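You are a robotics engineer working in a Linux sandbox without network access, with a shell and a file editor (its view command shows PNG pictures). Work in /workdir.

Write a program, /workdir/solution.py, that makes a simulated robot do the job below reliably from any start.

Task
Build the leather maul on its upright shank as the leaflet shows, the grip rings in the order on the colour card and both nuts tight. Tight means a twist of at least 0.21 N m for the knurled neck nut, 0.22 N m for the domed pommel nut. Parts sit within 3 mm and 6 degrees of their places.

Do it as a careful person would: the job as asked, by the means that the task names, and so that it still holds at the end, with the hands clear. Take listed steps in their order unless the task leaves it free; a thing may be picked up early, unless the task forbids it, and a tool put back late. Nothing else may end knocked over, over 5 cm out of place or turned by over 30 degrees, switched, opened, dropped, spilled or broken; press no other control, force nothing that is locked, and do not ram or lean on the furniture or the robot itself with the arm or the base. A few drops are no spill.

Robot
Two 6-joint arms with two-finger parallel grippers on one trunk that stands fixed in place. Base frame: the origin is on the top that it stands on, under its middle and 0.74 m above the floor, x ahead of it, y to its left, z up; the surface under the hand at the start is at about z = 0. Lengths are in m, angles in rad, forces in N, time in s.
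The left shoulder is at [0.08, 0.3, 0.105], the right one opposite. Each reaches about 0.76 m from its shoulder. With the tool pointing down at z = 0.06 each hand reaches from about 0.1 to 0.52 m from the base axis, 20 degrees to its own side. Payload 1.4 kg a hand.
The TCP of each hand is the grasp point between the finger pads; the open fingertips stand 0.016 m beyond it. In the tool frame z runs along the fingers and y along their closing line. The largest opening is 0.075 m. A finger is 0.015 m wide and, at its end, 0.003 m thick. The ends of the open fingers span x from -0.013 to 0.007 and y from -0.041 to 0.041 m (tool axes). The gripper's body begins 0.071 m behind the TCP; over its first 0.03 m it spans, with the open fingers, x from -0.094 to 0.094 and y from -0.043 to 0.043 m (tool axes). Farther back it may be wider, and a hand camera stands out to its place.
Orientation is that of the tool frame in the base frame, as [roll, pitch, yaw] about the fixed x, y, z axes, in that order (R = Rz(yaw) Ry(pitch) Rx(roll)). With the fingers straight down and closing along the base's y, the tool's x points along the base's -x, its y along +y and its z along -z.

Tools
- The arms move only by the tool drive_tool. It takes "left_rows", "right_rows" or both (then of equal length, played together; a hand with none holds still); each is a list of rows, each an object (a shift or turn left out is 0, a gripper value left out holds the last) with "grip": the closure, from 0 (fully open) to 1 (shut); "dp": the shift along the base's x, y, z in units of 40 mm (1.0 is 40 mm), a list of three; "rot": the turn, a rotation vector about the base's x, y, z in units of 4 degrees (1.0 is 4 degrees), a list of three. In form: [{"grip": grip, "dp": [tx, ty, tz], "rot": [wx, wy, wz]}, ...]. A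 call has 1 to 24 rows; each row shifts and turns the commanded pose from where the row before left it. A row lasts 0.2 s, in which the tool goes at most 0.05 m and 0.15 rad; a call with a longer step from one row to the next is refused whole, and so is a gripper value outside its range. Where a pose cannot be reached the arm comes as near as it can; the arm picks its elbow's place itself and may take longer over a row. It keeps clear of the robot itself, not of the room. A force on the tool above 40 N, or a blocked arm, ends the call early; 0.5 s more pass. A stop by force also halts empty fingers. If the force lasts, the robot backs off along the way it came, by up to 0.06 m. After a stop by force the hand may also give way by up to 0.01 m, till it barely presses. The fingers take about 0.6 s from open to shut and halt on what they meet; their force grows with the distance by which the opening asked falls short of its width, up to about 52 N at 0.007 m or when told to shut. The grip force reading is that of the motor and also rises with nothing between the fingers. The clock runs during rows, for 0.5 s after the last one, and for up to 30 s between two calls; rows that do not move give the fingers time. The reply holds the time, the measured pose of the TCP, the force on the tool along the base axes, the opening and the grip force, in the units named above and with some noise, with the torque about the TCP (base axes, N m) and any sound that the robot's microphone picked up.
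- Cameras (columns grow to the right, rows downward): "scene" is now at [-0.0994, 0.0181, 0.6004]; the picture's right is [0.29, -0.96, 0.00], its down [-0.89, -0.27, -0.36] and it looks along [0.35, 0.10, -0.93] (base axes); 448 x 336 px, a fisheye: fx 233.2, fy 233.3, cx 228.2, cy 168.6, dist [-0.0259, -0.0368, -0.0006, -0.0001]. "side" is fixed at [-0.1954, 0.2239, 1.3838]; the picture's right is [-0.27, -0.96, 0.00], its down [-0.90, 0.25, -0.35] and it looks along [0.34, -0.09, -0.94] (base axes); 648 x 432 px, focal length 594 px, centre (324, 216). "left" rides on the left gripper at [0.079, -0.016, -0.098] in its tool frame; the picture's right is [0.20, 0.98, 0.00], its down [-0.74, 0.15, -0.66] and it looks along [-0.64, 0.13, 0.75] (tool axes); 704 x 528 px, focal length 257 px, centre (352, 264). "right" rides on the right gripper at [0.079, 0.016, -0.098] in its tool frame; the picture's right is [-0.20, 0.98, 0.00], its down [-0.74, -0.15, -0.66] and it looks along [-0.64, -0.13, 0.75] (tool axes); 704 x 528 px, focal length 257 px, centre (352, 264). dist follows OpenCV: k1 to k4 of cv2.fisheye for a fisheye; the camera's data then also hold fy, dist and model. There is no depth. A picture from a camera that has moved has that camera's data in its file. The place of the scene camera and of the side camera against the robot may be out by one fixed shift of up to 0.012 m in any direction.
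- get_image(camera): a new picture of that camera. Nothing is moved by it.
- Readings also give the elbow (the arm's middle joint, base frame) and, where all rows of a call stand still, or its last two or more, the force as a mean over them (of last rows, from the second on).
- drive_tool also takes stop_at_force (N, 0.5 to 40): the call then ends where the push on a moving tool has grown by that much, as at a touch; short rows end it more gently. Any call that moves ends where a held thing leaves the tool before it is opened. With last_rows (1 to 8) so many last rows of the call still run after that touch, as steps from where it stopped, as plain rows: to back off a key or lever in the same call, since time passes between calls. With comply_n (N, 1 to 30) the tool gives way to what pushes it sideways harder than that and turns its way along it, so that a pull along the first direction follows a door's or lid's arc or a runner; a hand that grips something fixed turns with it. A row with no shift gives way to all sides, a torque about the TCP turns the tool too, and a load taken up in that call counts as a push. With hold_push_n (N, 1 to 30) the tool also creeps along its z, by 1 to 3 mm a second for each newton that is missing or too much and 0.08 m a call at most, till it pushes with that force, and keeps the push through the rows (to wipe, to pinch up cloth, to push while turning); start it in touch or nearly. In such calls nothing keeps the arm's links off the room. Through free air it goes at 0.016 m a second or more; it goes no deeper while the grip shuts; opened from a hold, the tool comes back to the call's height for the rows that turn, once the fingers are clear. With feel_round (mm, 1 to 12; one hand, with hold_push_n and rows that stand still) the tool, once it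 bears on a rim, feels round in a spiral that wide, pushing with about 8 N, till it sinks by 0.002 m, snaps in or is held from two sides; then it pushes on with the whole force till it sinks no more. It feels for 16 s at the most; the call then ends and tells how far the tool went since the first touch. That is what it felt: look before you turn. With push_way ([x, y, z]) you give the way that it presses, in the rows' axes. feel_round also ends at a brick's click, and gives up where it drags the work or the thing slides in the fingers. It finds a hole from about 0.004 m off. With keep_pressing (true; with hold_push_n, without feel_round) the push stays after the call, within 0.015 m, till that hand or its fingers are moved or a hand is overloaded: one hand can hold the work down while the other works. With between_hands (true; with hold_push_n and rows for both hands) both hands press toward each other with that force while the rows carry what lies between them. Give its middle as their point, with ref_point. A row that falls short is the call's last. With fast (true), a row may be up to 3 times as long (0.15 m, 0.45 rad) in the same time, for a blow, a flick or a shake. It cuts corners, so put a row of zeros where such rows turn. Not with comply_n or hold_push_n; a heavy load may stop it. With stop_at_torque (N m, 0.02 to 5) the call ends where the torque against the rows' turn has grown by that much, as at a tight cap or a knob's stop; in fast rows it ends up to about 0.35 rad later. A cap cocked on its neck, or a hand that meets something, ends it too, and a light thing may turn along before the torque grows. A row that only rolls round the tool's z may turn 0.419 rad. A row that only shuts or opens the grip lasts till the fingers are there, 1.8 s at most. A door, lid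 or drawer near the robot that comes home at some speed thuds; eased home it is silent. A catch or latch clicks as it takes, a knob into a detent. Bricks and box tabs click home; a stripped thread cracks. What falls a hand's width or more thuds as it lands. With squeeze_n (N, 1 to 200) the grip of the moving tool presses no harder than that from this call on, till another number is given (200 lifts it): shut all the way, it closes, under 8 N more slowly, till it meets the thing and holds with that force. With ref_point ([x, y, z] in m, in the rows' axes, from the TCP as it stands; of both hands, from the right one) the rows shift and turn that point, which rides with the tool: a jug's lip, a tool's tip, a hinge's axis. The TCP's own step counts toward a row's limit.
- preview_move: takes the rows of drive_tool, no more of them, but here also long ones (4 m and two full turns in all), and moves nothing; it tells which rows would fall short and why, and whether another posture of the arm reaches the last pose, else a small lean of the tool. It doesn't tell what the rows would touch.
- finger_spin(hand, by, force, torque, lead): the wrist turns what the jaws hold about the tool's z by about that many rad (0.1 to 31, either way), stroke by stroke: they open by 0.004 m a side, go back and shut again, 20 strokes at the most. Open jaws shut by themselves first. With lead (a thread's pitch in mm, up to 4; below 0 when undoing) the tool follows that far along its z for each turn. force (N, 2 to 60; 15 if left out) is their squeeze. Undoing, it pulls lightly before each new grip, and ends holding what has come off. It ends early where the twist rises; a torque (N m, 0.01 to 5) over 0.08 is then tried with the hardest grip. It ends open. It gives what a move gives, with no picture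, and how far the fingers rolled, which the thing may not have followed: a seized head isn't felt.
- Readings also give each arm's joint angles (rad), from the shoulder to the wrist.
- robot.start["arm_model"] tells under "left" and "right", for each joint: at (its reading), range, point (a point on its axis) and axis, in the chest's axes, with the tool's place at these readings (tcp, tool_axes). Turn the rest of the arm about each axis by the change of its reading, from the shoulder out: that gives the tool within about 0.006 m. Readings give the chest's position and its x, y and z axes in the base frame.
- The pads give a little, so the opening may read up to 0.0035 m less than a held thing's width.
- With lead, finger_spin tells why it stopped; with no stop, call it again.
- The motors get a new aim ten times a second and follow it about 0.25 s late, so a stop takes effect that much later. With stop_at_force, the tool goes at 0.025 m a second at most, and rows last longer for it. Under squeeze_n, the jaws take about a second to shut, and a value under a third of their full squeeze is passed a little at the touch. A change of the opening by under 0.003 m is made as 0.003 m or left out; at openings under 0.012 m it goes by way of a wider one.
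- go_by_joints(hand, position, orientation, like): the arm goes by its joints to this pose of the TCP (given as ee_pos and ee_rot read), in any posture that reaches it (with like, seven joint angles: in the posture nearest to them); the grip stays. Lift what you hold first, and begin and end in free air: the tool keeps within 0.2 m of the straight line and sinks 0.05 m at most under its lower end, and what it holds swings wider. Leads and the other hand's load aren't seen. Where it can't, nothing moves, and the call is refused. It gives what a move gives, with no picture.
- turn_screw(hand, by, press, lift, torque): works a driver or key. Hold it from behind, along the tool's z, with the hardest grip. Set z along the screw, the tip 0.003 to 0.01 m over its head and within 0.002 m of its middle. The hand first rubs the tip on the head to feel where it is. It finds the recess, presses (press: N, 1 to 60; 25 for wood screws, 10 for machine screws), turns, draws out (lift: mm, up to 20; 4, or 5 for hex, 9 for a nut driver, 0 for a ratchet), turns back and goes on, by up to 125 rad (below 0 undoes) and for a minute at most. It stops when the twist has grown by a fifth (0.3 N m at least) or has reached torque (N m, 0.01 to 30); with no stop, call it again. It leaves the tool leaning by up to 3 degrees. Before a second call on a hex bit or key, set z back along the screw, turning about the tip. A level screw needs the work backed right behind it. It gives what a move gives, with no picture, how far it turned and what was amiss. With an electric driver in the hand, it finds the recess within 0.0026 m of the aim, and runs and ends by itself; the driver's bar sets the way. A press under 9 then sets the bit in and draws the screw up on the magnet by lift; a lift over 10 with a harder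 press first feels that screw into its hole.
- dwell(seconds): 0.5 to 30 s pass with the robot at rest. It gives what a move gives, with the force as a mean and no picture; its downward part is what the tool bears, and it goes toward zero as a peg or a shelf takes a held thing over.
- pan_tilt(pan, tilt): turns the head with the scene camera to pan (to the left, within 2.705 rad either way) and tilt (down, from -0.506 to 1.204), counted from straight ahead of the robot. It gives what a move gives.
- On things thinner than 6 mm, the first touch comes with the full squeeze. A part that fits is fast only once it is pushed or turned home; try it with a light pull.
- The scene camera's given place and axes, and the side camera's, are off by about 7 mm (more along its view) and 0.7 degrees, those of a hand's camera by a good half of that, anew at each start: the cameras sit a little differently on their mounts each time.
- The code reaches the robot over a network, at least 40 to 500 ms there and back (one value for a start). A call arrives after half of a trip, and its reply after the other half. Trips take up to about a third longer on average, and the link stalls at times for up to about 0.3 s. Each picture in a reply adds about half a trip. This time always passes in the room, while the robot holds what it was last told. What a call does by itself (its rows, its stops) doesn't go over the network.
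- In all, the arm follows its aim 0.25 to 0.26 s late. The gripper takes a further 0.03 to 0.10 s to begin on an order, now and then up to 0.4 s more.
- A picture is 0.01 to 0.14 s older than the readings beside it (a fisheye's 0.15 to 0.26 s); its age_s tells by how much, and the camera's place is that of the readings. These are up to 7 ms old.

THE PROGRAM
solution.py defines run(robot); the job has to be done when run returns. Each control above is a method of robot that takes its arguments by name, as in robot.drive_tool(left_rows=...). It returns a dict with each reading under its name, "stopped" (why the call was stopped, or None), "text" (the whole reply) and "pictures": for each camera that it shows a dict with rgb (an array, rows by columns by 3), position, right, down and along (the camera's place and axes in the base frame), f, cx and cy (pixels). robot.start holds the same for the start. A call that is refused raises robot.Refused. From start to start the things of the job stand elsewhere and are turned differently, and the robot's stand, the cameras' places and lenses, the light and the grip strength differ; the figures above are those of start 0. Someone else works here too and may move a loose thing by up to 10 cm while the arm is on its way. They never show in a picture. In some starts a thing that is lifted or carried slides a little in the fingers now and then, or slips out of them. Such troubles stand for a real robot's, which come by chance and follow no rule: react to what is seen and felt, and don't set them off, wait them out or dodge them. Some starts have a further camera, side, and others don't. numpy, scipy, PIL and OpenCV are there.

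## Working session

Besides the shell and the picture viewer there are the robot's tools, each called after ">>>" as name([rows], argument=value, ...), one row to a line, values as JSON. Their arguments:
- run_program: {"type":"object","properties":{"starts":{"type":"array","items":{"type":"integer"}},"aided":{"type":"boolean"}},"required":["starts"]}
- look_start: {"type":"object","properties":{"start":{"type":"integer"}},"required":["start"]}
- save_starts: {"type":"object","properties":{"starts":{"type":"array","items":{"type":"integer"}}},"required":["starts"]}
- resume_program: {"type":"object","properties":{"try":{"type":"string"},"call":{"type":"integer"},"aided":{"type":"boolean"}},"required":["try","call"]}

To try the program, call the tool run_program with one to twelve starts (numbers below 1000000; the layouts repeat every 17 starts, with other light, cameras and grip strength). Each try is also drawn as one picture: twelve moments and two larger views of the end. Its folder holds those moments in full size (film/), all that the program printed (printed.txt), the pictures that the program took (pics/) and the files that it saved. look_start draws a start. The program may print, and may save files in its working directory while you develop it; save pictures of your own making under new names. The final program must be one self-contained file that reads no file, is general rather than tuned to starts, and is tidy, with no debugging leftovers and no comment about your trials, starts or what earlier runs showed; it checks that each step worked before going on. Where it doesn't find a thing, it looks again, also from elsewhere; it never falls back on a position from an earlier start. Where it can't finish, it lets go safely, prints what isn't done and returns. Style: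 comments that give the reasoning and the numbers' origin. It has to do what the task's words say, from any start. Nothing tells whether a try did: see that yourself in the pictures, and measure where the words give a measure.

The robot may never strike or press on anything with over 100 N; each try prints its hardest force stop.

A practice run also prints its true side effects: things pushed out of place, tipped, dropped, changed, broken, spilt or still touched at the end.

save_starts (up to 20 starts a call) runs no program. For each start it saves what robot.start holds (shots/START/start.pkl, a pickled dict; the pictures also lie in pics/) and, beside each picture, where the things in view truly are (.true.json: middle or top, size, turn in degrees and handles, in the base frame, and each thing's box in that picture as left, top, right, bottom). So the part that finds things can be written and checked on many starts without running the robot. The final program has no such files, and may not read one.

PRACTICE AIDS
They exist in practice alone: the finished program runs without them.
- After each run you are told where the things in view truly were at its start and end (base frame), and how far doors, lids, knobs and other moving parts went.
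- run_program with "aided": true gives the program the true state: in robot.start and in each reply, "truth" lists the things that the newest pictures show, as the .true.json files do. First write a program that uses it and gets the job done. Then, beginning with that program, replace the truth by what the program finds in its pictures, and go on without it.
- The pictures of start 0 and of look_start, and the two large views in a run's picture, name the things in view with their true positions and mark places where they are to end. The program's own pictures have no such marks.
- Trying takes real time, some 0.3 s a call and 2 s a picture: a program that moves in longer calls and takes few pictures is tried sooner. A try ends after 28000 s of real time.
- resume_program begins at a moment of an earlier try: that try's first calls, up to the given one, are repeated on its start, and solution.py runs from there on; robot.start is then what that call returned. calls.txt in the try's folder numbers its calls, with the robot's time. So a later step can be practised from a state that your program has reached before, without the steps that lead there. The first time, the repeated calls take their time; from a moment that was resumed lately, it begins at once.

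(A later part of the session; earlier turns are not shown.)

```bash
cd /workdir; ls; ls src; wc -l src/p*; ls runs | tail -20
```

```text
dev
pics
runs
shots
solution.py
src
start0
view
__pycache__
build.py
calls.py
chk1.py
ck.py
collect.py
data.py
dev_note.py
drops.py
dry.py
dumps.py
e1.py
e2.py
fix1.py
fix2.py
fix3.py
fix4.py
fix5.py
fix6.py
fix7.py
g4.py
g5.py
g6.py
guard.py
guard2.py
guard3.py
moved.py
p0_head.txt
p1_arm.py
p2_room.py
p3_see.py
p4_map.py
p5_move.py
p6_look.py
p7_job.py
resume.py
sub.py
t1.py
t10.py
t11.py
t12.py
t13.py
t14.py
t15.py
t16.py
t17.py
t18.py
t19.py
t2.py
t20.py
t21.py
t22.py
t23.py
t24.py
t25.py
t26.py
t27.py
t27b.py
t28.py
t29.py
t3.py
t30.py
t31.py
t32.py
t33.py
t34.py
t35.py
t4.py
t5.py
t6.py
t7.py
t8.py
t9.py
takes.py
    13 src/p0_head.txt
   238 src/p1_arm.py
   158 src/p2_room.py
   333 src/p3_see.py
   302 src/p4_map.py
   172 src/p5_move.py
   216 src/p6_look.py
   687 src/p7_job.py
  2119 total
024_start42
024_start47
024_start50
025_start36
025_start38
025_start43
025_start45
025_start46
025_start50
026_start0
027_start36
028_start36
029_start36
030_start36
031_start53
031_start60
031_start62
031_start63
031_start67
031_start68
```

```bash
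cd /workdir/src; cat p7_job.py
```

```text
from p6_look import *  # build


# ---------------------------------------------------------------------------- the job

FINGERTIPS = np.array([0, 0, 0.015])      # the point between the fingertips, in tool axes
PADS = np.array([0, 0, 0.007])            # the point that takes a nut on the shank
HOVER = 0.010                             # a part is lined up this far over the shank's tip
# The tool cannot stand upright as high as the tip, and from 35 degrees on its camera comes too
# near the table at a flat part. So parts are taken at a slant, and threaded at the same one.
SLANTS = np.array([30, 35, 25, 40]) * DEG
HEAD_SLANTS = np.array([55, 50, 45, 40, 35, 30]) * DEG
ANY_SLANTS = np.arange(30, -41, -10) * DEG
LIFT = 0.035                              # takes a part or a finger over the tallest flat part
FIRST_TURN = 60 * DEG                     # lets the pommel's thread catch
# For each nut: the twist asked for (N m), its thread's lead, and how far over its final middle
# it is gripped at first and at last. The neck nut is gripped high, as the fingers have to stay
# over the wide washer; the pommel is gripped low, as they would slip off its dome.
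NUTS = {NECK_NUT: (0.21, 0.00175, 0.009, 0.0045), POMMEL: (0.22, 0.00125, 0.005, -0.001)}
RISEN = 0.17                              # a twist (N m) above what the joints' friction gives


class Load:
    """A part in a hand. `centre` and `axes` are its pose in tool axes, `home` the thing that it
    was on the table, and the yaw and pitch at which it was taken."""

    def __init__(self, shape, centre, axes, home):
        self.shape, self.centre, self.axes, self.home = shape, centre, axes, home


def heading(R):
    """The level direction in which a tool with a level closing line leans."""
    return np.cross(R[..., 1], UP)


def yaw_from(R, yaw):
    """The angle from the compass direction `yaw` to the tool's heading."""
    x, y, _ = heading(R) @ turn(2, yaw)
    return np.arctan2(y, x)


def opening(shape):
    return min(2 * shape.radius + 0.016, FULL_GAP)


class Builder(Finder):
    """Takes the parts, threads them on the shank and tightens the nuts."""

    def __init__(self, robot):
        super().__init__(robot, Map(robot.start))
        self.done = 0                     # parts that are on the shank, nuts only once tight
        self.begin_part()

    def begin_part(self):
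        self.faults = 0                   # since it was last seen to how the present part lies
        self.lost_at = None               # where the present part was last known to be
        self.maybe_on = False             # whether it was let go or lost over the shank
        self.caution = 0.001              # space to be kept beside the balls that cover the hand
        self.tried = []                   # arm, place and tool axes of each attempt at the present part
        self.swung = []                   # arm and pitch of each attempt to work it on the shank

    # ---- planning

    def rate(self, arm, xy, path, yaw, pitch, shape, touching):
        """Merit, for each yaw and pitch, of taking the fingertips through `path`, which lists
        distance back from xy, height and added yaw. It is above 0 if the joints have room and
        nothing is touched."""
        R = np.array([aim(yaw + turned, pitch) for _, _, turned in path])
        points = np.array([at_height(xy, z) - back * heading(axes) for (back, z, _), axes in zip(path, R)])
        q, room = arm.solve(points - R @ FINGERTIPS, R)
        free = self.room.clearance(arm, q, opening(shape), touching, alone=True)
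        return np.minimum((room - 0.05) / 0.25, (free - self.caution) / 0.015).min(0).clip(None, 1)

    def novelty(self, arm, xy, yaw, pitch):
        """An attempt that failed counts against those like it, so that the next one differs."""
        R, factor = aim(yaw, pitch), np.ones(np.shape(yaw))
        for other, place, before in self.tried:
            if other is arm and norm(place - xy) < 0.02:
                factor = factor * np.where(norm(rotvec(R @ before.T)) < 0.3, 0.4, 1)
        return factor

    def best_yaws(self, arm, xy, path, pitches, shape, touching):
        """For each pitch the best yaw, as square to the arm as may be, and its merit."""
        aside = np.arange(-84, 85, 7) * DEG
        yaws = np.arctan2(*(xy - arm.foot[:2])[::-1]) + aside
        ways = grid(yaws, pitches).T
        merit = self.rate(arm, xy, path, *ways, shape, touching) * self.novelty(arm, xy, *ways)
        merit = merit.reshape(len(yaws), -1) * (1 - 0.15 * abs(aside[:, None]))
        return yaws[merit.argmax(0)], merit.max(0)

    def at_table(self, arm, xy, thing, pitches):
        floor = self.room.floor(xy, thing.shape)
        path = [(0, floor + thing.shape.hold + rise, 0) for rise in (0, LIFT / 2, LIFT)]
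        return self.best_yaws(arm, xy, path, pitches, thing.shape, thing)

    def at_shank(self, arm, shape, pitches):
        on = TIP + shape.hold
        first = FIRST_TURN / 2 * (shape is POMMEL)
        path = [(0.07, on + HOVER + 0.01, first), (0, on + HOVER + 0.005, first)]
        if shape is POMMEL:
            path += [(0, on + HOVER, -first), (0.05, on, -first)]
        else:
            # Whether the fingers clear the rod is seen to when the part is let down.
            path += [(0.05, max(TIP - 0.09, self.room.built) + shape.hold, 0)]
        return self.best_yaws(arm, self.room.plate.xy, path, pitches, shape, self.room.plate)

    def direct_plan(self, thing, xy):
        """Merit, arm, pitch and the yaws at table and shank for taking a part from xy straight to its place."""
        pitches, plans = HEAD_SLANTS if thing.shape is HEAD else SLANTS, []
        for arm in self.room.arms:
            there, take = self.at_table(arm, xy, thing, pitches)
            here, thread = self.at_shank(arm, thing.shape, pitches)
            merit = np.minimum(take, thread) * (1 - 0.08 * np.arange(len(pitches)))
            k = merit.argmax()
            plans.append((merit[k], arm, pitches[k], there[k], here[k]))
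        return max(plans, key=lambda plan: plan[0])

    def free_spot(self, arm, thing, pitch, better_than):
        """Where this arm can set the part down so that it can then be taken to the shank, and the yaw."""
        # Between the arms' feet and the shank there is sure to be table.
        spots = grid(np.arange(0.14, 0.43, 0.02), np.arange(-0.34, 0.35, 0.02))
        space = self.room.distance(at_height(spots, 0), thing) - thing.shape.radius
        order = np.argsort(norm(spots - thing.xy) - 2 * space.clip(0, 0.05))
        best = better_than, None
        for xy in spots[order][space[order] > 0.025][:150:2]:
            yaw, merit = self.at_table(arm, xy, thing, [pitch])
            if merit[0] > 0.2:
                best = max(best, (self.direct_plan(thing, xy)[0], (xy, yaw[0])), key=lambda item: item[0])
            if best[0] > 0.5:
                break
        return best[1]

    def relay_plan(self, thing, better_than):
        """Arm, yaw and pitch for taking a part that cannot go straight to the shank, and the
        place and yaw for setting it down where it can; or None."""
        plans = []
        for arm in self.room.arms:
            yaws, merits = self.at_table(arm, thing.xy, thing, ANY_SLANTS)
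            plans += [(merit, arm, yaw, pitch) for merit, yaw, pitch in zip(merits, yaws, ANY_SLANTS) if merit > 0]
        for _, arm, yaw, pitch in sorted(plans, key=lambda plan: -plan[0])[:6]:
            spot = self.free_spot(arm, thing, pitch, better_than)
            if spot:
                return arm, yaw, pitch, spot
        return None

    def swing_plan(self, shape, height):
        """Arm, pitch and the first and last yaw of the longest free clockwise swing round the
        shank, 110 degrees at most. The flatter the hand, the better its wrist lies for the twist."""
        xy, plans = self.room.plate.xy, []
        path = [(0, height - 0.005, 0), (0, height + 0.005, 0), (0.02, height - 0.005, 0)]
        for pitch in np.array([55, 50, 45, 40]) * DEG:
            for arm in self.room.arms:
                yaws = np.arctan2(*(xy - arm.foot[:2])[::-1]) + np.arange(90, -91, -5) * DEG
                merit = self.rate(arm, xy, path, yaws, np.full(len(yaws), pitch), shape, self.room.plate)
                spans = [(k, k + steps) for steps in range(6, 23) for k in range(len(yaws) - steps)]
                spans = [(a, b) for a, b in spans if merit[a:b + 1].min() > 0.3]
                if spans:
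                    a, b = max(spans, key=lambda span: span[1] - span[0] - 0.01 * abs(sum(span) + 1 - len(yaws)))
                    # Stretched far out, an arm strays from its path and drags the shank along.
                    worth = (b - a) * 0.6 ** self.swung.count((arm, pitch)) - 40 * norm(xy - arm.foot[:2])
                    plans.append((worth, arm, pitch, yaws[[a, b]]))
        if not plans:
            raise Trouble(f"no hand can swing round the {shape.name}")
        return max(plans, key=lambda plan: plan[0])[1:]

    # ---- taking and setting down

    def holds(self, arm):
        """The pads give up to 3.5 mm; a part taken off its middle leaves a narrower gap."""
        return bool(arm.load) and -0.004 < arm.gap - 2 * arm.load.shape.radius < 0.002

    def forget(self, thing):
        self.room.things, self.lost_at = [t for t in self.room.things if t is not thing], thing.xy

    def reach_over(self, arm, thing, xy, R):
        """Bring the open hand 0.06 over the part, or in a tight spot just over it."""
        heights = self.room.floor(xy, thing.shape) + thing.shape.hold + np.array([0.06, LIFT, 0])
        q, room = arm.solve(at_height([xy] * 3, heights) - R @ FINGERTIPS, np.array([R] * 3))
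        self.make_way(self.room.other(arm), q)
        tight = room[0] < 0.05 or self.room.clearance(arm, q[0]) < 0.004
        self.go(arm, q[int(tight)], within=0.1)

    def look_again(self, arm, index, thing, yaw, pitch):
        """Where a last look from above shows the part. That sighting shares most of its errors
        with the posture in which the part is then taken."""
        room, shape = self.room, thing.shape
        # The tall head fits into the picture only from farther off.
        if shape is not HEAD:
            self.reach_over(arm, thing, thing.xy, aim(yaw, pitch))
        if not (shape is not HEAD and thing in room.add_look(self.view(arm)) or self.inspect(arm, thing)):
            self.forget(thing)
            raise Trouble(f"the {shape.name} is no longer where it was")
        if thing not in room.choices(index):
            raise Trouble(f"from close by that is not the {shape.name} wanted")
        if self.rate(arm, thing.xy, [(0, shape.hold, 0)], yaw, pitch, shape, thing) < -0.2:
            raise Trouble(f"something has come in the way beside the {shape.name}")
        return thing.sightings[-1].xy

    def take(self, arm, thing, yaw, pitch, index=None):
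        """Grip the part and lift it a little; with its `index`, after making sure of it."""
        shape, R = thing.shape, aim(yaw, pitch)
        self.tried.append((arm, thing.xy, R))
        self.make_way(self.room.other(arm), arm.solve(at_height(thing.xy, shape.hold + LIFT), R)[0][None])
        self.grip(arm, opening(shape))
        xy = thing.xy if index is None else self.look_again(arm, index, thing, yaw, pitch)
        floor = self.room.floor(xy, shape)
        centre, down = at_height(xy, floor + shape.middle), at_height(xy, floor + shape.hold) - R @ FINGERTIPS
        self.reach_over(arm, thing, xy, R)
        self.slide(arm, down + 0.025 * UP, R)
        self.settle(arm, down + 0.025 * UP, R, 0.002, 2)
        self.slide(arm, down, R, step=0.008)
        # The fingertips are to touch the table; pressed on harder, they would jam as they shut.
        for _ in range(3):
            if arm.force[2] < 4:
                self.settle(arm, down, R, 0.001, 1)
        note('take', shape.name, arm.hand, round(yaw / DEG), round(pitch / DEG), 'off', (arm.tool()[0] - down) * 1e3, 'map', (thing.xy - centre[:2]) * 1e3)  # dev
        if arm.tool()[0][2] > down[2] + 0.004:
            raise Trouble(f"the fingers do not get down beside the {shape.name}")
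        self.forget(thing)
        self.grip(arm, 0, squeeze=45 if shape is HEAD else 30)
        p, R = arm.tool()
        arm.load = Load(shape, (centre - p) @ R * [1, 0, 1], R.T, (thing, yaw, pitch))
        if not self.holds(arm):
            arm.load = None
            raise Trouble(f"the fingers did not close on the {shape.name}")
        self.slide(arm, p + (LIFT + 0.005) * UP, R)
        note('gap', arm.gap * 1e3)  # dev
        if not self.holds(arm):
            raise Trouble(f"the {shape.name} did not stay in the fingers")

    def set_down(self, arm, xy, yaw, pitch):
        """Stand the part on the table."""
        shape, R = arm.load.shape, aim(yaw, pitch)
        down = at_height(xy, shape.middle) - R @ arm.load.centre
        self.make_way(self.room.other(arm), arm.solve(down, R)[0][None])
        self.carry(arm, down + LIFT * UP, yaw, pitch, 0)
        self.slide(arm, down + 0.012 * UP, R)
        self.settle(arm, down + 0.012 * UP, R, 0.002, 2)
        self.slide(arm, down - 0.002 * UP, R, step=0.004)
        self.grip(arm, opening(shape))
        arm.load, self.lost_at = None, xy
        self.room.add(Thing(xy, shape, 0.04))
        self.slide(arm, down + LIFT * UP, R)

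    def relay(self, thing, better_than, index=None):
        """Move a part to where it can be taken to the shank from; False if there is no way."""
        plan = self.relay_plan(thing, better_than)
        if plan:
            arm, yaw, pitch, spot = plan
            note('relay', thing.xy, spot[0])  # dev
            self.take(arm, thing, yaw, pitch, index)
            self.set_down(arm, *spot, pitch)
        return bool(plan)

    def topple(self, thing, centre, axis):
        """Push a part that stands on edge over with shut fingers, three quarters of the way up.
        The pommel has to fall on its base."""
        shape, plans = thing.shape, []
        z = centre[2] + shape.radius / 2
        for way in [-axis, axis] if shape.bore else [-axis]:
            start, end = centre[:2] - (shape.middle + 0.02) * way[:2], centre[:2] + shape.radius * way[:2]
            for arm in self.room.arms:
                yaws, merits = self.best_yaws(arm, start, [(0, z, 0), (0, z + LIFT, 0)], ANY_SLANTS, shape, thing)
                merits = np.minimum(merits, self.rate(arm, end, [(0, z, 0), (0, z + LIFT, 0)], yaws, ANY_SLANTS, shape, thing))
                merits = merits - (self.room.distance(at_height(end + 0.005 * way[:2], 0), thing) < shape.radius) / 2
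                k = merits.argmax()
                plans.append((merits[k], arm, aim(yaws[k], ANY_SLANTS[k]), start, end))
        merit, arm, R, start, end = max(plans, key=lambda plan: plan[0])
        note('topple', merit, arm.hand, start, end)  # dev
        if merit < -0.5:
            raise Trouble(f"the {shape.name} stands on edge out of reach")
< truncated lines 272-396 >
... are nearly as good, the one nearest to how the part was taken is likeliest.
        scores -= 0.05 * (norm(shifts) / 0.008) ** 2 + 0.04 * (tilts[:, None] / (12 * DEG)) ** 2
        tilt, k = np.unravel_index(scores.argmax(), scores.shape)
        note('   part', shifts[k] * 1e3, tilts[tilt] / DEG, scores.max())  # dev
        if scores.max() < 0.4:
            return None
        if abs(tilts[tilt]) > 10 * DEG:
            raise Trouble(f"the {load.shape.name} has turned in the fingers")
        return shifts[k, 0] - load.shape.middle * axes[tilt, :, 2] @ across

    def thread(self, arm, yaw, pitch):
        """Bring the part over the shank, line it up and start it down the rod. Returns where the
        TCP is when the part is level with the tip."""
        room, shape = self.room, arm.load.shape
        self.tried.append((arm, room.plate.xy, aim(yaw, pitch)))
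        yaw += FIRST_TURN / 2 * (shape is POMMEL)
        R = aim(yaw, pitch)
        hover = at_height(room.plate.xy, TIP + HOVER + shape.middle) - R @ arm.load.centre
        self.carry(arm, hover, yaw, pitch, 0.07)
        # Pressing 12 mm past a miss takes about 4 N, and leaves the hand within 3 mm of the tip.
        depth, posts = 0.008 if shape is POMMEL else 0.012, []
        for _ in range(3):
            watched = self.post_watcher(arm, posts)
            posts.append(room.other(arm).q)
            for _ in range(3):
                self.settle(arm, hover, R, 0.0015, 3)
                shift, rod = self.misalignment(arm, watched)
                hover = at_height(arm.tool()[0] + shift, hover[2])
                note('align', shift * 1e3)  # dev
                if norm(shift) < 0.004:
                    break
            touch = hover - HOVER * UP
            self.settle(arm, touch + 0.006 * UP, R, 0.0006, 5)
            note('aimed', (arm.tool()[0] - touch) * 1e3)  # dev
            true_state(self, arm)  # dev
            self.slide(arm, touch - depth * UP, R, step=0.0016)
            sunk = touch[2] - arm.tool()[0][2]
            note('sunk', sunk * 1e3, (arm.tool()[0] - touch) * 1e3, arm.force)  # dev
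            if not self.holds(arm):
                raise Trouble(f"the {shape.name} left the fingers")
            if self.catches(arm, yaw, pitch) if shape is POMMEL else sunk > 0.006:
                room.plate.xy = (room.plate.xy + rod) / 2
                return touch
            self.slide(arm, hover, R, step=0.005)
        raise Trouble(f"the {shape.name} does not go on the shank")

    def catches(self, arm, yaw, pitch):
        """The pommel's blind hole takes only 4 mm of the rod, too little to tell from a miss. So
        it gets a first turn while it is pressed on, and then has to withstand a light pull."""
        self.park(self.room.other(arm))
        p, R = arm.tool()
        checkpoint(self, 'catch')  # dev
        self.orbit(arm, p + R @ arm.load.centre, arm.load.centre, (yaw, yaw - FIRST_TURN), pitch)
        p, R = arm.tool()
        self.slide(arm, p + 0.016 * UP, R, step=0.004)
        lifted = arm.tool()[0][2] - p[2]
        note('pulled', lifted * 1e3, arm.force)  # dev
        if lifted < 0.004:
            self.slide(arm, arm.tool()[0] - 0.012 * UP, R)
        return lifted < 0.004

    def let_down(self, arm, touch, yaw, pitch):
        """Take the part as far down as the gripper's body allows; it slides the rest by itself."""
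        # The body begins 0.086 behind the fingertips; from 53 degrees on it passes behind the rod.
        depth = TIP - self.room.built - 0.002
        if pitch < 53 * DEG:
            depth = min(depth, 0.07 / np.cos(pitch) - 0.005 + arm.load.shape.hold)
        while touch[2] - arm.tool()[0][2] < depth - 0.004:
            before = arm.tool()[0][2]
            self.slide(arm, at_height(touch, max(before - 0.03, touch[2] - depth)), aim(yaw, pitch), step=0.006)
            if before - arm.tool()[0][2] < 0.002 or norm(arm.force) > 15:
                break
        note('let down', (touch[2] - arm.tool()[0][2]) * 1e3, depth * 1e3, arm.force)  # dev

    def orbit(self, arm, centre, point, yaws, pitch):
        """Swing the hand round the upright through `centre`, where it keeps its own `point`.
        Returns why it was cut short, or None."""
        yaws = np.linspace(*yaws, int(abs(yaws[1] - yaws[0]) / 0.13) + 2)[1:]
        R = aim(yaws, np.full(len(yaws), pitch))
        return self.follow(arm, arm.solve(centre - R @ point, R)[0])

    def let_go(self, arm):
        """Open and draw back off the rod, as far, level and straight as the arm has room for."""
        self.grip(arm, FULL_GAP)
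        arm.load = None
        p, R = arm.tool()
        back, up, turned = grid([0.07, 0.05], [0.005, 0.03, -0.02, 0.06], [0, 0.4, -0.4]).T
        ends, axes = p - back[:, None] * heading(R) + up[:, None] * UP, turn(2, turned) @ R
        q, room = arm.solve(ends, axes)
        k = np.minimum(room / 10, self.room.clearance(arm, q)).clip(None, 0.005).argmax()
        note('let go', k)  # dev
        self.slide(arm, ends[k], axes[k])

    def mount(self, index):
        """Get one part from the table onto the shank. Returns the arm that did it, or None if the
        part has only been brought within reach."""
        shape = ORDER[index]
        self.find(index, self.lost_at)
        # On edge a part can pass for a flat one from one side, and then fails from another.
        if self.lost_at is not None and (self.faults > 1 or not all(self.room.assign(index))):
            self.faults = 0
            if self.put_right(shape):
                return None
        things = self.room.choices(index)
        if not things:
            self.maybe_on = True
            raise Trouble(f"the {shape.name} is nowhere to be seen")
        thing = max(things, key=lambda thing: self.direct_plan(thing, thing.xy)[0])
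        merit, arm, pitch, there, here = self.direct_plan(thing, thing.xy)
        note('plan', index, shape.name, thing.xy, merit, arm.hand)  # dev
        if merit < 0.15 and self.relay(thing, max(2 * merit, 0.1), index):
            return None
        if merit <= 0:
            # The balls stand out beyond the hand by some millimetres, which may then be used.
            self.caution = max(self.caution - 0.002, -0.005)
            raise Trouble(f"the {shape.name} is out of reach")
        self.take(arm, thing, there, pitch, index)
        touch = self.thread(arm, here, pitch)
        self.maybe_on = True
        if shape is not POMMEL:
            self.let_down(arm, touch, here, pitch)
        self.let_go(arm)
        return arm

    # ---- at the shank

    def close_in(self, shape, centre):
        """Bring open fingers round a part on the shank. Returns arm, pitch and swing."""
        arm, pitch, yaws = self.swing_plan(shape, centre[2])
        note('close in', arm.hand, pitch / DEG, yaws / DEG)  # dev
        R = aim(np.linspace(*yaws, 7), np.full(7, pitch))
        self.swung.append((arm, pitch))
        self.make_way(self.room.other(arm), arm.solve(centre - R @ PADS, R)[0])
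        entries, room = arm.solve(centre - R @ PADS - 0.06 * heading(R) + 0.01 * UP, R)
        k = np.minimum(room / 10, self.room.clearance(arm, entries, opening(shape))).argmax()
        self.grip(arm, opening(shape))
        self.go(arm, entries[k])
        self.slide(arm, centre - R[k] @ PADS, R[k])
        return arm, pitch, yaws

    def press_home(self, index, rise):
        """Carry a part that sticks on the rod down to its seat; False if the fingers find only the rod."""
        shape = ORDER[index]
        arm = self.close_in(shape, at_height(self.room.plate.xy, SEATS[index] + shape.height + rise))[0]
        self.grip(arm, 0, squeeze=20)
        p, R = arm.tool()
        found = arm.gap > shape.radius
        if found:
            self.slide(arm, p - (rise + 0.004) * UP, R, step=0.004)
        self.let_go(arm)
        return found

    def stroke(self, arm, shape, centre, yaws, pitch):
        """Swing back with open fingers, shut them, and swing forward through the yaws until the
        twist rises. Returns how far it got and the twist there, or None and the way in which the
        next grip should move: 1 is up, -1 down."""
        R = aim(yaws[0], pitch)
        stopped = self.orbit(arm, centre, PADS, (yaws[0] + yaw_from(arm.tool()[1], yaws[0]), yaws[0]), pitch)
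        if stopped:
            raise Trouble(f"the {arm.hand} hand cannot swing round the {shape.name} ({stopped})")
        self.settle(arm, centre - R @ PADS, R, 0.0015, 3)
        self.grip(arm, 0, squeeze=200)
        # Too wide a gap is that of the washer under the nut, too narrow a one that of its upper rim or the rod.
        excess = arm.gap - 2 * shape.radius
        result = None, np.sign(excess)
        twists = []  # dev
        for piece in zip(yaws, yaws[1:]) if -0.0022 < excess < 0.006 else []:
            slipped = self.orbit(arm, centre, PADS, piece, pitch)
            result = (None, -1) if slipped else (yaws[0] - piece[1], arm.torque[2])
            twists.append(round(float(arm.torque[2]), 2))  # dev
            if slipped or arm.torque[2] > RISEN:
                break
        note('stroke', len(yaws) - 1, excess * 1e3, arm.gap * 1e3, twists, arm.force, (arm.tool()[0] + arm.tool()[1] @ PADS - centre) * 1e3, self.robot.log[-1][2].get(arm.hand + '_gripper_force'))  # dev
        true_nut(self, arm, shape)  # dev
        self.grip(arm, opening(shape))
        return result

    def tighten(self, index):
        """Run a nut down in long strokes and tighten it in short ones, with the hardest grip.
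        On a tight nut the fingers slip round at about 0.35 N m, which the thread bears; wound up
        much further they ride off it, so the twist is read every 37 degrees or less. No stroke is
        stopped by torque, since the wound-up arm would then spring back and loosen the nut.
        Returns the arm used and whether the nut is tight."""
        shape = ORDER[index]
        wanted, lead, first, last = NUTS[shape]
        seat = at_height(self.room.plate.xy, SEATS[index] + shape.middle)
        arm, pitch, swing = self.close_in(shape, seat + first * UP)
        long, short = np.linspace(*swing, 4), swing.mean() + np.array([13, -13]) * DEG
        # Strokes on the loose nut show the joints' friction, 0.06 N m or so, which is taken off.
        loose, tight, turns, lifts = [0.06], [], 0, []
        # Either nut is down after six turns.
        while turns < 9 and len(lifts) < 6 and len(tight) < 9 and sum(twist > wanted + 0.04 for twist in tight[1:]) < 2:
            height = max(first - lead * turns, last) + np.clip(sum(lifts), -0.005, 0.01)
            angle, found = self.stroke(arm, shape, seat + height * UP, short if tight else long, pitch)
            if angle is None:
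                lifts.append(0.0025 * found)
            elif found < RISEN:
                loose, tight, turns = loose + [found], [], turns + angle / (2 * np.pi)
            else:
                tight.append(found - np.median(loose))
        self.let_go(arm)
        return arm, sum(twist > wanted for twist in tight[1:]) >= 2

    # ---- the whole

    def put_on(self, index):
        """One attempt at a place in the order; whether the part is then there for good."""
        room, shape = self.room, ORDER[index]
        arm = None if self.maybe_on else self.mount(index)
        if not self.maybe_on:
            return False
        room.built = SEATS[index + 1]
        checkpoint(self, 'on')  # dev
        arm, tight = self.tighten(index) if shape in NUTS else (arm, False)
        rise = self.rise(index, arm)
        if tight:
            # Gap and twist tell that a nut is on and tight; the picture adds whether it is down.
            if rise is not None and rise > SEATED:
                print(f"The {shape.name} is tight, but seems to stand {1000 * rise:.0f} mm over its seat.")
            return True
        if rise is None:
            room.built, self.maybe_on, self.lost_at = SEATS[index], False, room.plate.xy
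            raise Trouble(f"the {shape.name} is not on the shank")
        # A loose nut rests on the start of its thread, up to 0.01 over its seat.
        if rise > SEATED + 0.01 * (shape in NUTS) and self.press_home(index, rise):
            raise Trouble(f"the {shape.name} stuck {1000 * rise:.0f} mm over its seat")
        if shape in NUTS:
            raise Trouble(f"the {shape.name} does not get tight")
        return True

    def recover(self):
        """After a fault: get the hands empty and out of the way, an empty one first. A part that
        is not yet on the rod goes back on the table."""
        for arm in sorted(self.room.arms, key=lambda arm: bool(arm.load)):
            p, R = arm.tool()
            at_shank = bool(self.room.plate) and norm(p[:2] - self.room.plate.xy) < 0.04
            if arm.load and not self.maybe_on and (self.holds(arm) if at_shank else arm.gap > 0.005):
                if at_shank:
                    over = at_height(p, max(p[2], TIP + HOVER + arm.load.shape.middle - (R @ arm.load.centre)[2]))
                    self.settle(arm, over, R, 0.003)
                    self.slide(arm, over - 0.07 * heading(R), R)
                thing, yaw, pitch = arm.load.home
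                self.set_down(arm, *self.free_spot(arm, thing, pitch, 0) or (thing.xy, yaw), pitch)
            else:
                if arm.load:
                    arm.load, self.lost_at, self.maybe_on = None, p[:2], at_shank
                if at_shank:
                    self.let_go(arm)
                self.grip(arm, FULL_GAP)
                if p[2] < 0.06:
                    self.slide(arm, at_height(p, 0.08), R)
            self.park(arm)

    def prepare(self):
        self.raise_hands()
        self.find_fixtures()
        self.survey()
        self.read_card()
        if all(self.room.assign(0)):
            self.room.things = [thing for thing in self.room.things if thing.sightings]
        self.room.adjust()

    def build(self):
        while self.done < len(ORDER):
            for attempt in range(14):
                checkpoint(self, self.done)  # dev
                try:
                    if attempt:
                        self.recover()
                    if self.put_on(self.done):
                        break
                except Trouble as trouble:
                    self.faults += 1
                    print(f"Trying again: {trouble}.")
            else:
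                raise Trouble(f"the {ORDER[self.done].name} could not be put on")
            self.done += 1
            self.begin_part()


def run(robot):
    builder = Builder(robot)
    try:
        builder.prepare()
        builder.build()
    except Trouble as trouble:
        print(f"Stopped: {trouble}. Not done: {', '.join(shape.name for shape in ORDER[builder.done:])}.")
    for _ in range(3):
        try:
            return builder.recover()
        except Trouble as trouble:
            print(f"While clearing the hands: {trouble}.")
```

```bash
cd /workdir/src; sed -n 270,398p p7_job.py
```

```text
        if merit < -0.5:
            raise Trouble(f"the {shape.name} stands on edge out of reach")
        self.tried.append((arm, start, R))
        path = at_height([start, start, end, end], z + LIFT * np.array([1, 0, 0, 1])) - R @ FINGERTIPS
        self.grip(arm, 0)
        self.go(arm, arm.solve(path[0], R)[0])
        self.settle(arm, path[0], R, 0.003, 2)
        self.settle(arm, path[1], R, 0.002, 2)
        self.slide(arm, path[2], R, step=0.006)
        self.slide(arm, path[3], R)
        self.grip(arm, FULL_GAP)
        thing.xy = thing.anchor = self.lost_at = end

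    def put_right(self, shape):
        """See whether the part has fallen on edge or onto the plate near where it was lost, and
        if so get it flat on the table."""
        room, views = self.room, self.surround(self.lost_at)
        score, centre, axis = room.fallen(views, shape, self.lost_at) if views else (0, None, None)
        note('fallen', len(views), score, centre, axis)  # dev
        if score < 0.25 or axis[2] > 0.5 and not room.floor(centre[:2], shape):
            return False
        thing = Thing(centre[:2], shape, 0.04)
        room.things = [t for t in room.things if norm(t.xy - thing.xy) > 0.02]
        room.add(thing)
        if axis[2] > 0.5:
            return self.relay(thing, 0.1)
        self.topple(thing, centre, axis)
        return True

    # ---- threading

    def low_way(self, arm, goal, yaw, pitch):
        """Postures for three legs that take the TCP to `goal` with the part level: low over the
        table, straight up and across; or None. A part that falls far onto an edge can roll off
        the table, so it is raised only near the goal, and over a bare spot."""
        p, R = arm.tool()
        first = yaw + yaw_from(R, yaw)
        spots = np.vstack([p[:2], goal[:2] + grid(*[np.arange(-0.18, 0.181, 0.02)] * 2)])
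        space = self.room.distance(at_height(spots, 0)) - arm.load.shape.radius
        order = np.argsort(norm(spots - goal[:2]) + 0.2 * norm(spots - p[:2]) - 2 * space.clip(0, 0.035))
        for spot in spots[order][space[order] > 0.015][:120]:
            for midway in (yaw, (first + yaw) / 2, first):
                corners = np.array([[*p, first], [*spot, p[2] + 0.012, midway], [*spot, goal[2] + 0.01, yaw], [*goal, yaw]])
                # A row goes 0.025 m or turns 0.1 rad at most.
                counts = (norm(np.diff(corners, axis=0) / [0.025, 0.025, 0.025, 0.1]) + 1).astype(int)
                path = np.vstack([np.linspace(a, b, count + 1)[1:] for a, b, count in zip(corners, corners[1:], counts)])
                q, room = arm.solve(path[:, :3], aim(path[:, 3], np.full(len(path), pitch)))
                if room.min() > 0.03:
                    low, high = np.split(q, [counts[:2].sum()])
                    # Leaving the place where the part lay, the hand has to gain its 12 mm gradually.
                    if ((self.room.clearance(arm, low, alone=True) > np.minimum(0.004 * np.arange(len(low)), 0.012)).all()
                            and (self.room.clearance(arm, high, touching=self.room.plate, alone=True) > 0.005).all()):
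                        return np.split(q, np.cumsum(counts)[:2])
        return None

    def carry(self, arm, goal, yaw, pitch, back):
        """Bring the TCP to `goal`, failing a low way from `back` before it. The load makes the arm
        sag, so its height is put right before the last stretch, which may pass over the tip."""
        other, R = self.room.other(arm), aim(yaw, pitch)
        legs = self.low_way(arm, goal, yaw, pitch) or self.sidestep(arm) and self.low_way(arm, goal, yaw, pitch)
        postures = np.vstack(legs or [arm.solve(goal, R)[0]])
        self.make_way(other, postures)
        note('carry', legs and [len(leg) for leg in legs], self.room.clearance(arm, postures, touching=self.room.plate).min())  # dev
        if legs and self.room.clearance(arm, postures, touching=self.room.plate).min() > -0.002:
            beside = arm.tool(legs[1][-1])
            for leg in legs[:2]:
                self.pass_through(arm, leg)
        else:
            beside = goal - back * heading(R) + 0.008 * UP, R
            self.go(arm, arm.solve(*beside)[0])
        self.settle(arm, *beside, 0.003, 2)
        self.slide(arm, goal, R, step=0.02)

    def post_watcher(self, arm, used):
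        """Bring the other hand's camera to where it sees part and rod from the side, unlike the
        `used` postures; False if there is no such place."""
        room, watcher, now = self.room, self.room.other(arm), arm.q
        p, R = arm.tool()
        lowered = arm.solve(p - 0.08 * UP, R)[0]
        points = at_height(room.plate.xy, TIP) + np.array([[0, 0, -0.03], [0, 0, 0.025]])

        def merit(ray):
            square = abs(unit(ray[:, :2]) @ R[:2, 1])
            slope = np.arcsin(-unit(ray)[:, 2])
            return (square > 0.6) * square * np.exp(-((norm(ray) - 0.17) / 0.15) ** 2 - ((slope - 0.25) / 0.5) ** 2)

        def leaves_room(q):
            arm.q = lowered
            free = room.clearance(watcher, q) > 0.02
            arm.q = now
            return free

        return self.look_at(watcher, points, merit, used, 0.09, leaves_room)

    def misalignment(self, arm, watched):
        """The level shift that brings the part over the rod, and where the rod stands. Each camera
        measures the rod against the part across its own line of sight, so its calibration drops
        out. What no camera shows is taken from the map."""
        room, load = self.room, arm.load
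        p, R = arm.tool()
        centre = p + R @ load.centre
        lines, rod_at, part_at = [R[:, 1], heading(R)], np.zeros(2), np.zeros(2)
        for k, viewer in enumerate((arm, room.other(arm))[:1 + watched]):
            view = self.view(viewer)
            rod = view.rod(room.plate.xy, max(room.built + 0.002, TIP - 0.055))
            # The fingers centre the part in their own camera's view.
            part = self.part_seen(arm, view) if k else 0
            note('   rod', viewer.hand, rod and rod * 1e3, 'range', norm(centre - view.p))  # dev
            dump(view, arm, room, rod or 0, part or 0, 0)  # dev
            if rod is not None and part is not None:
                lines[k], rod_at[k], part_at[k] = view.across(centre), rod, part
        rod_xy, part_xy = (np.linalg.solve(np.array(lines)[:, :2], offsets) for offsets in (rod_at, part_at))
        return at_height(room.plate.xy + rod_xy - centre[:2] - part_xy, 0), room.plate.xy + rod_xy

    def part_seen(self, arm, view):
        """How far across the view the bottom of the held part shows from where it should be; None
        if it does not show. It may have slid in the fingers, or turned about their closing line."""
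        load = arm.load
        p, R = arm.tool()
        centre = p + R @ load.centre
        across = view.across(centre)
        near_finger = min((p + arm.finger(side) @ R.T for side in (1, -1)), key=lambda corners: norm(corners.mean(0) - view.p))
        shifts = grid(np.arange(-0.01, 0.0101, 0.00025), np.arange(-0.01, 0.0101, 0.0005))
        tilts = np.arange(-15, 16, 3) * DEG
        axes = R @ turn(1, tilts) @ load.axes
        scores = np.array([view.seek(centre + load.shape.points @ each.T, shifts @ [across, UP], near_finger) for each in axes])
        # Of fits that are nearly as good, the one nearest to how the part was taken is likeliest.
        scores -= 0.05 * (norm(shifts) / 0.008) ** 2 + 0.04 * (tilts[:, None] / (12 * DEG)) ** 2
        tilt, k = np.unravel_index(scores.argmax(), scores.shape)
```

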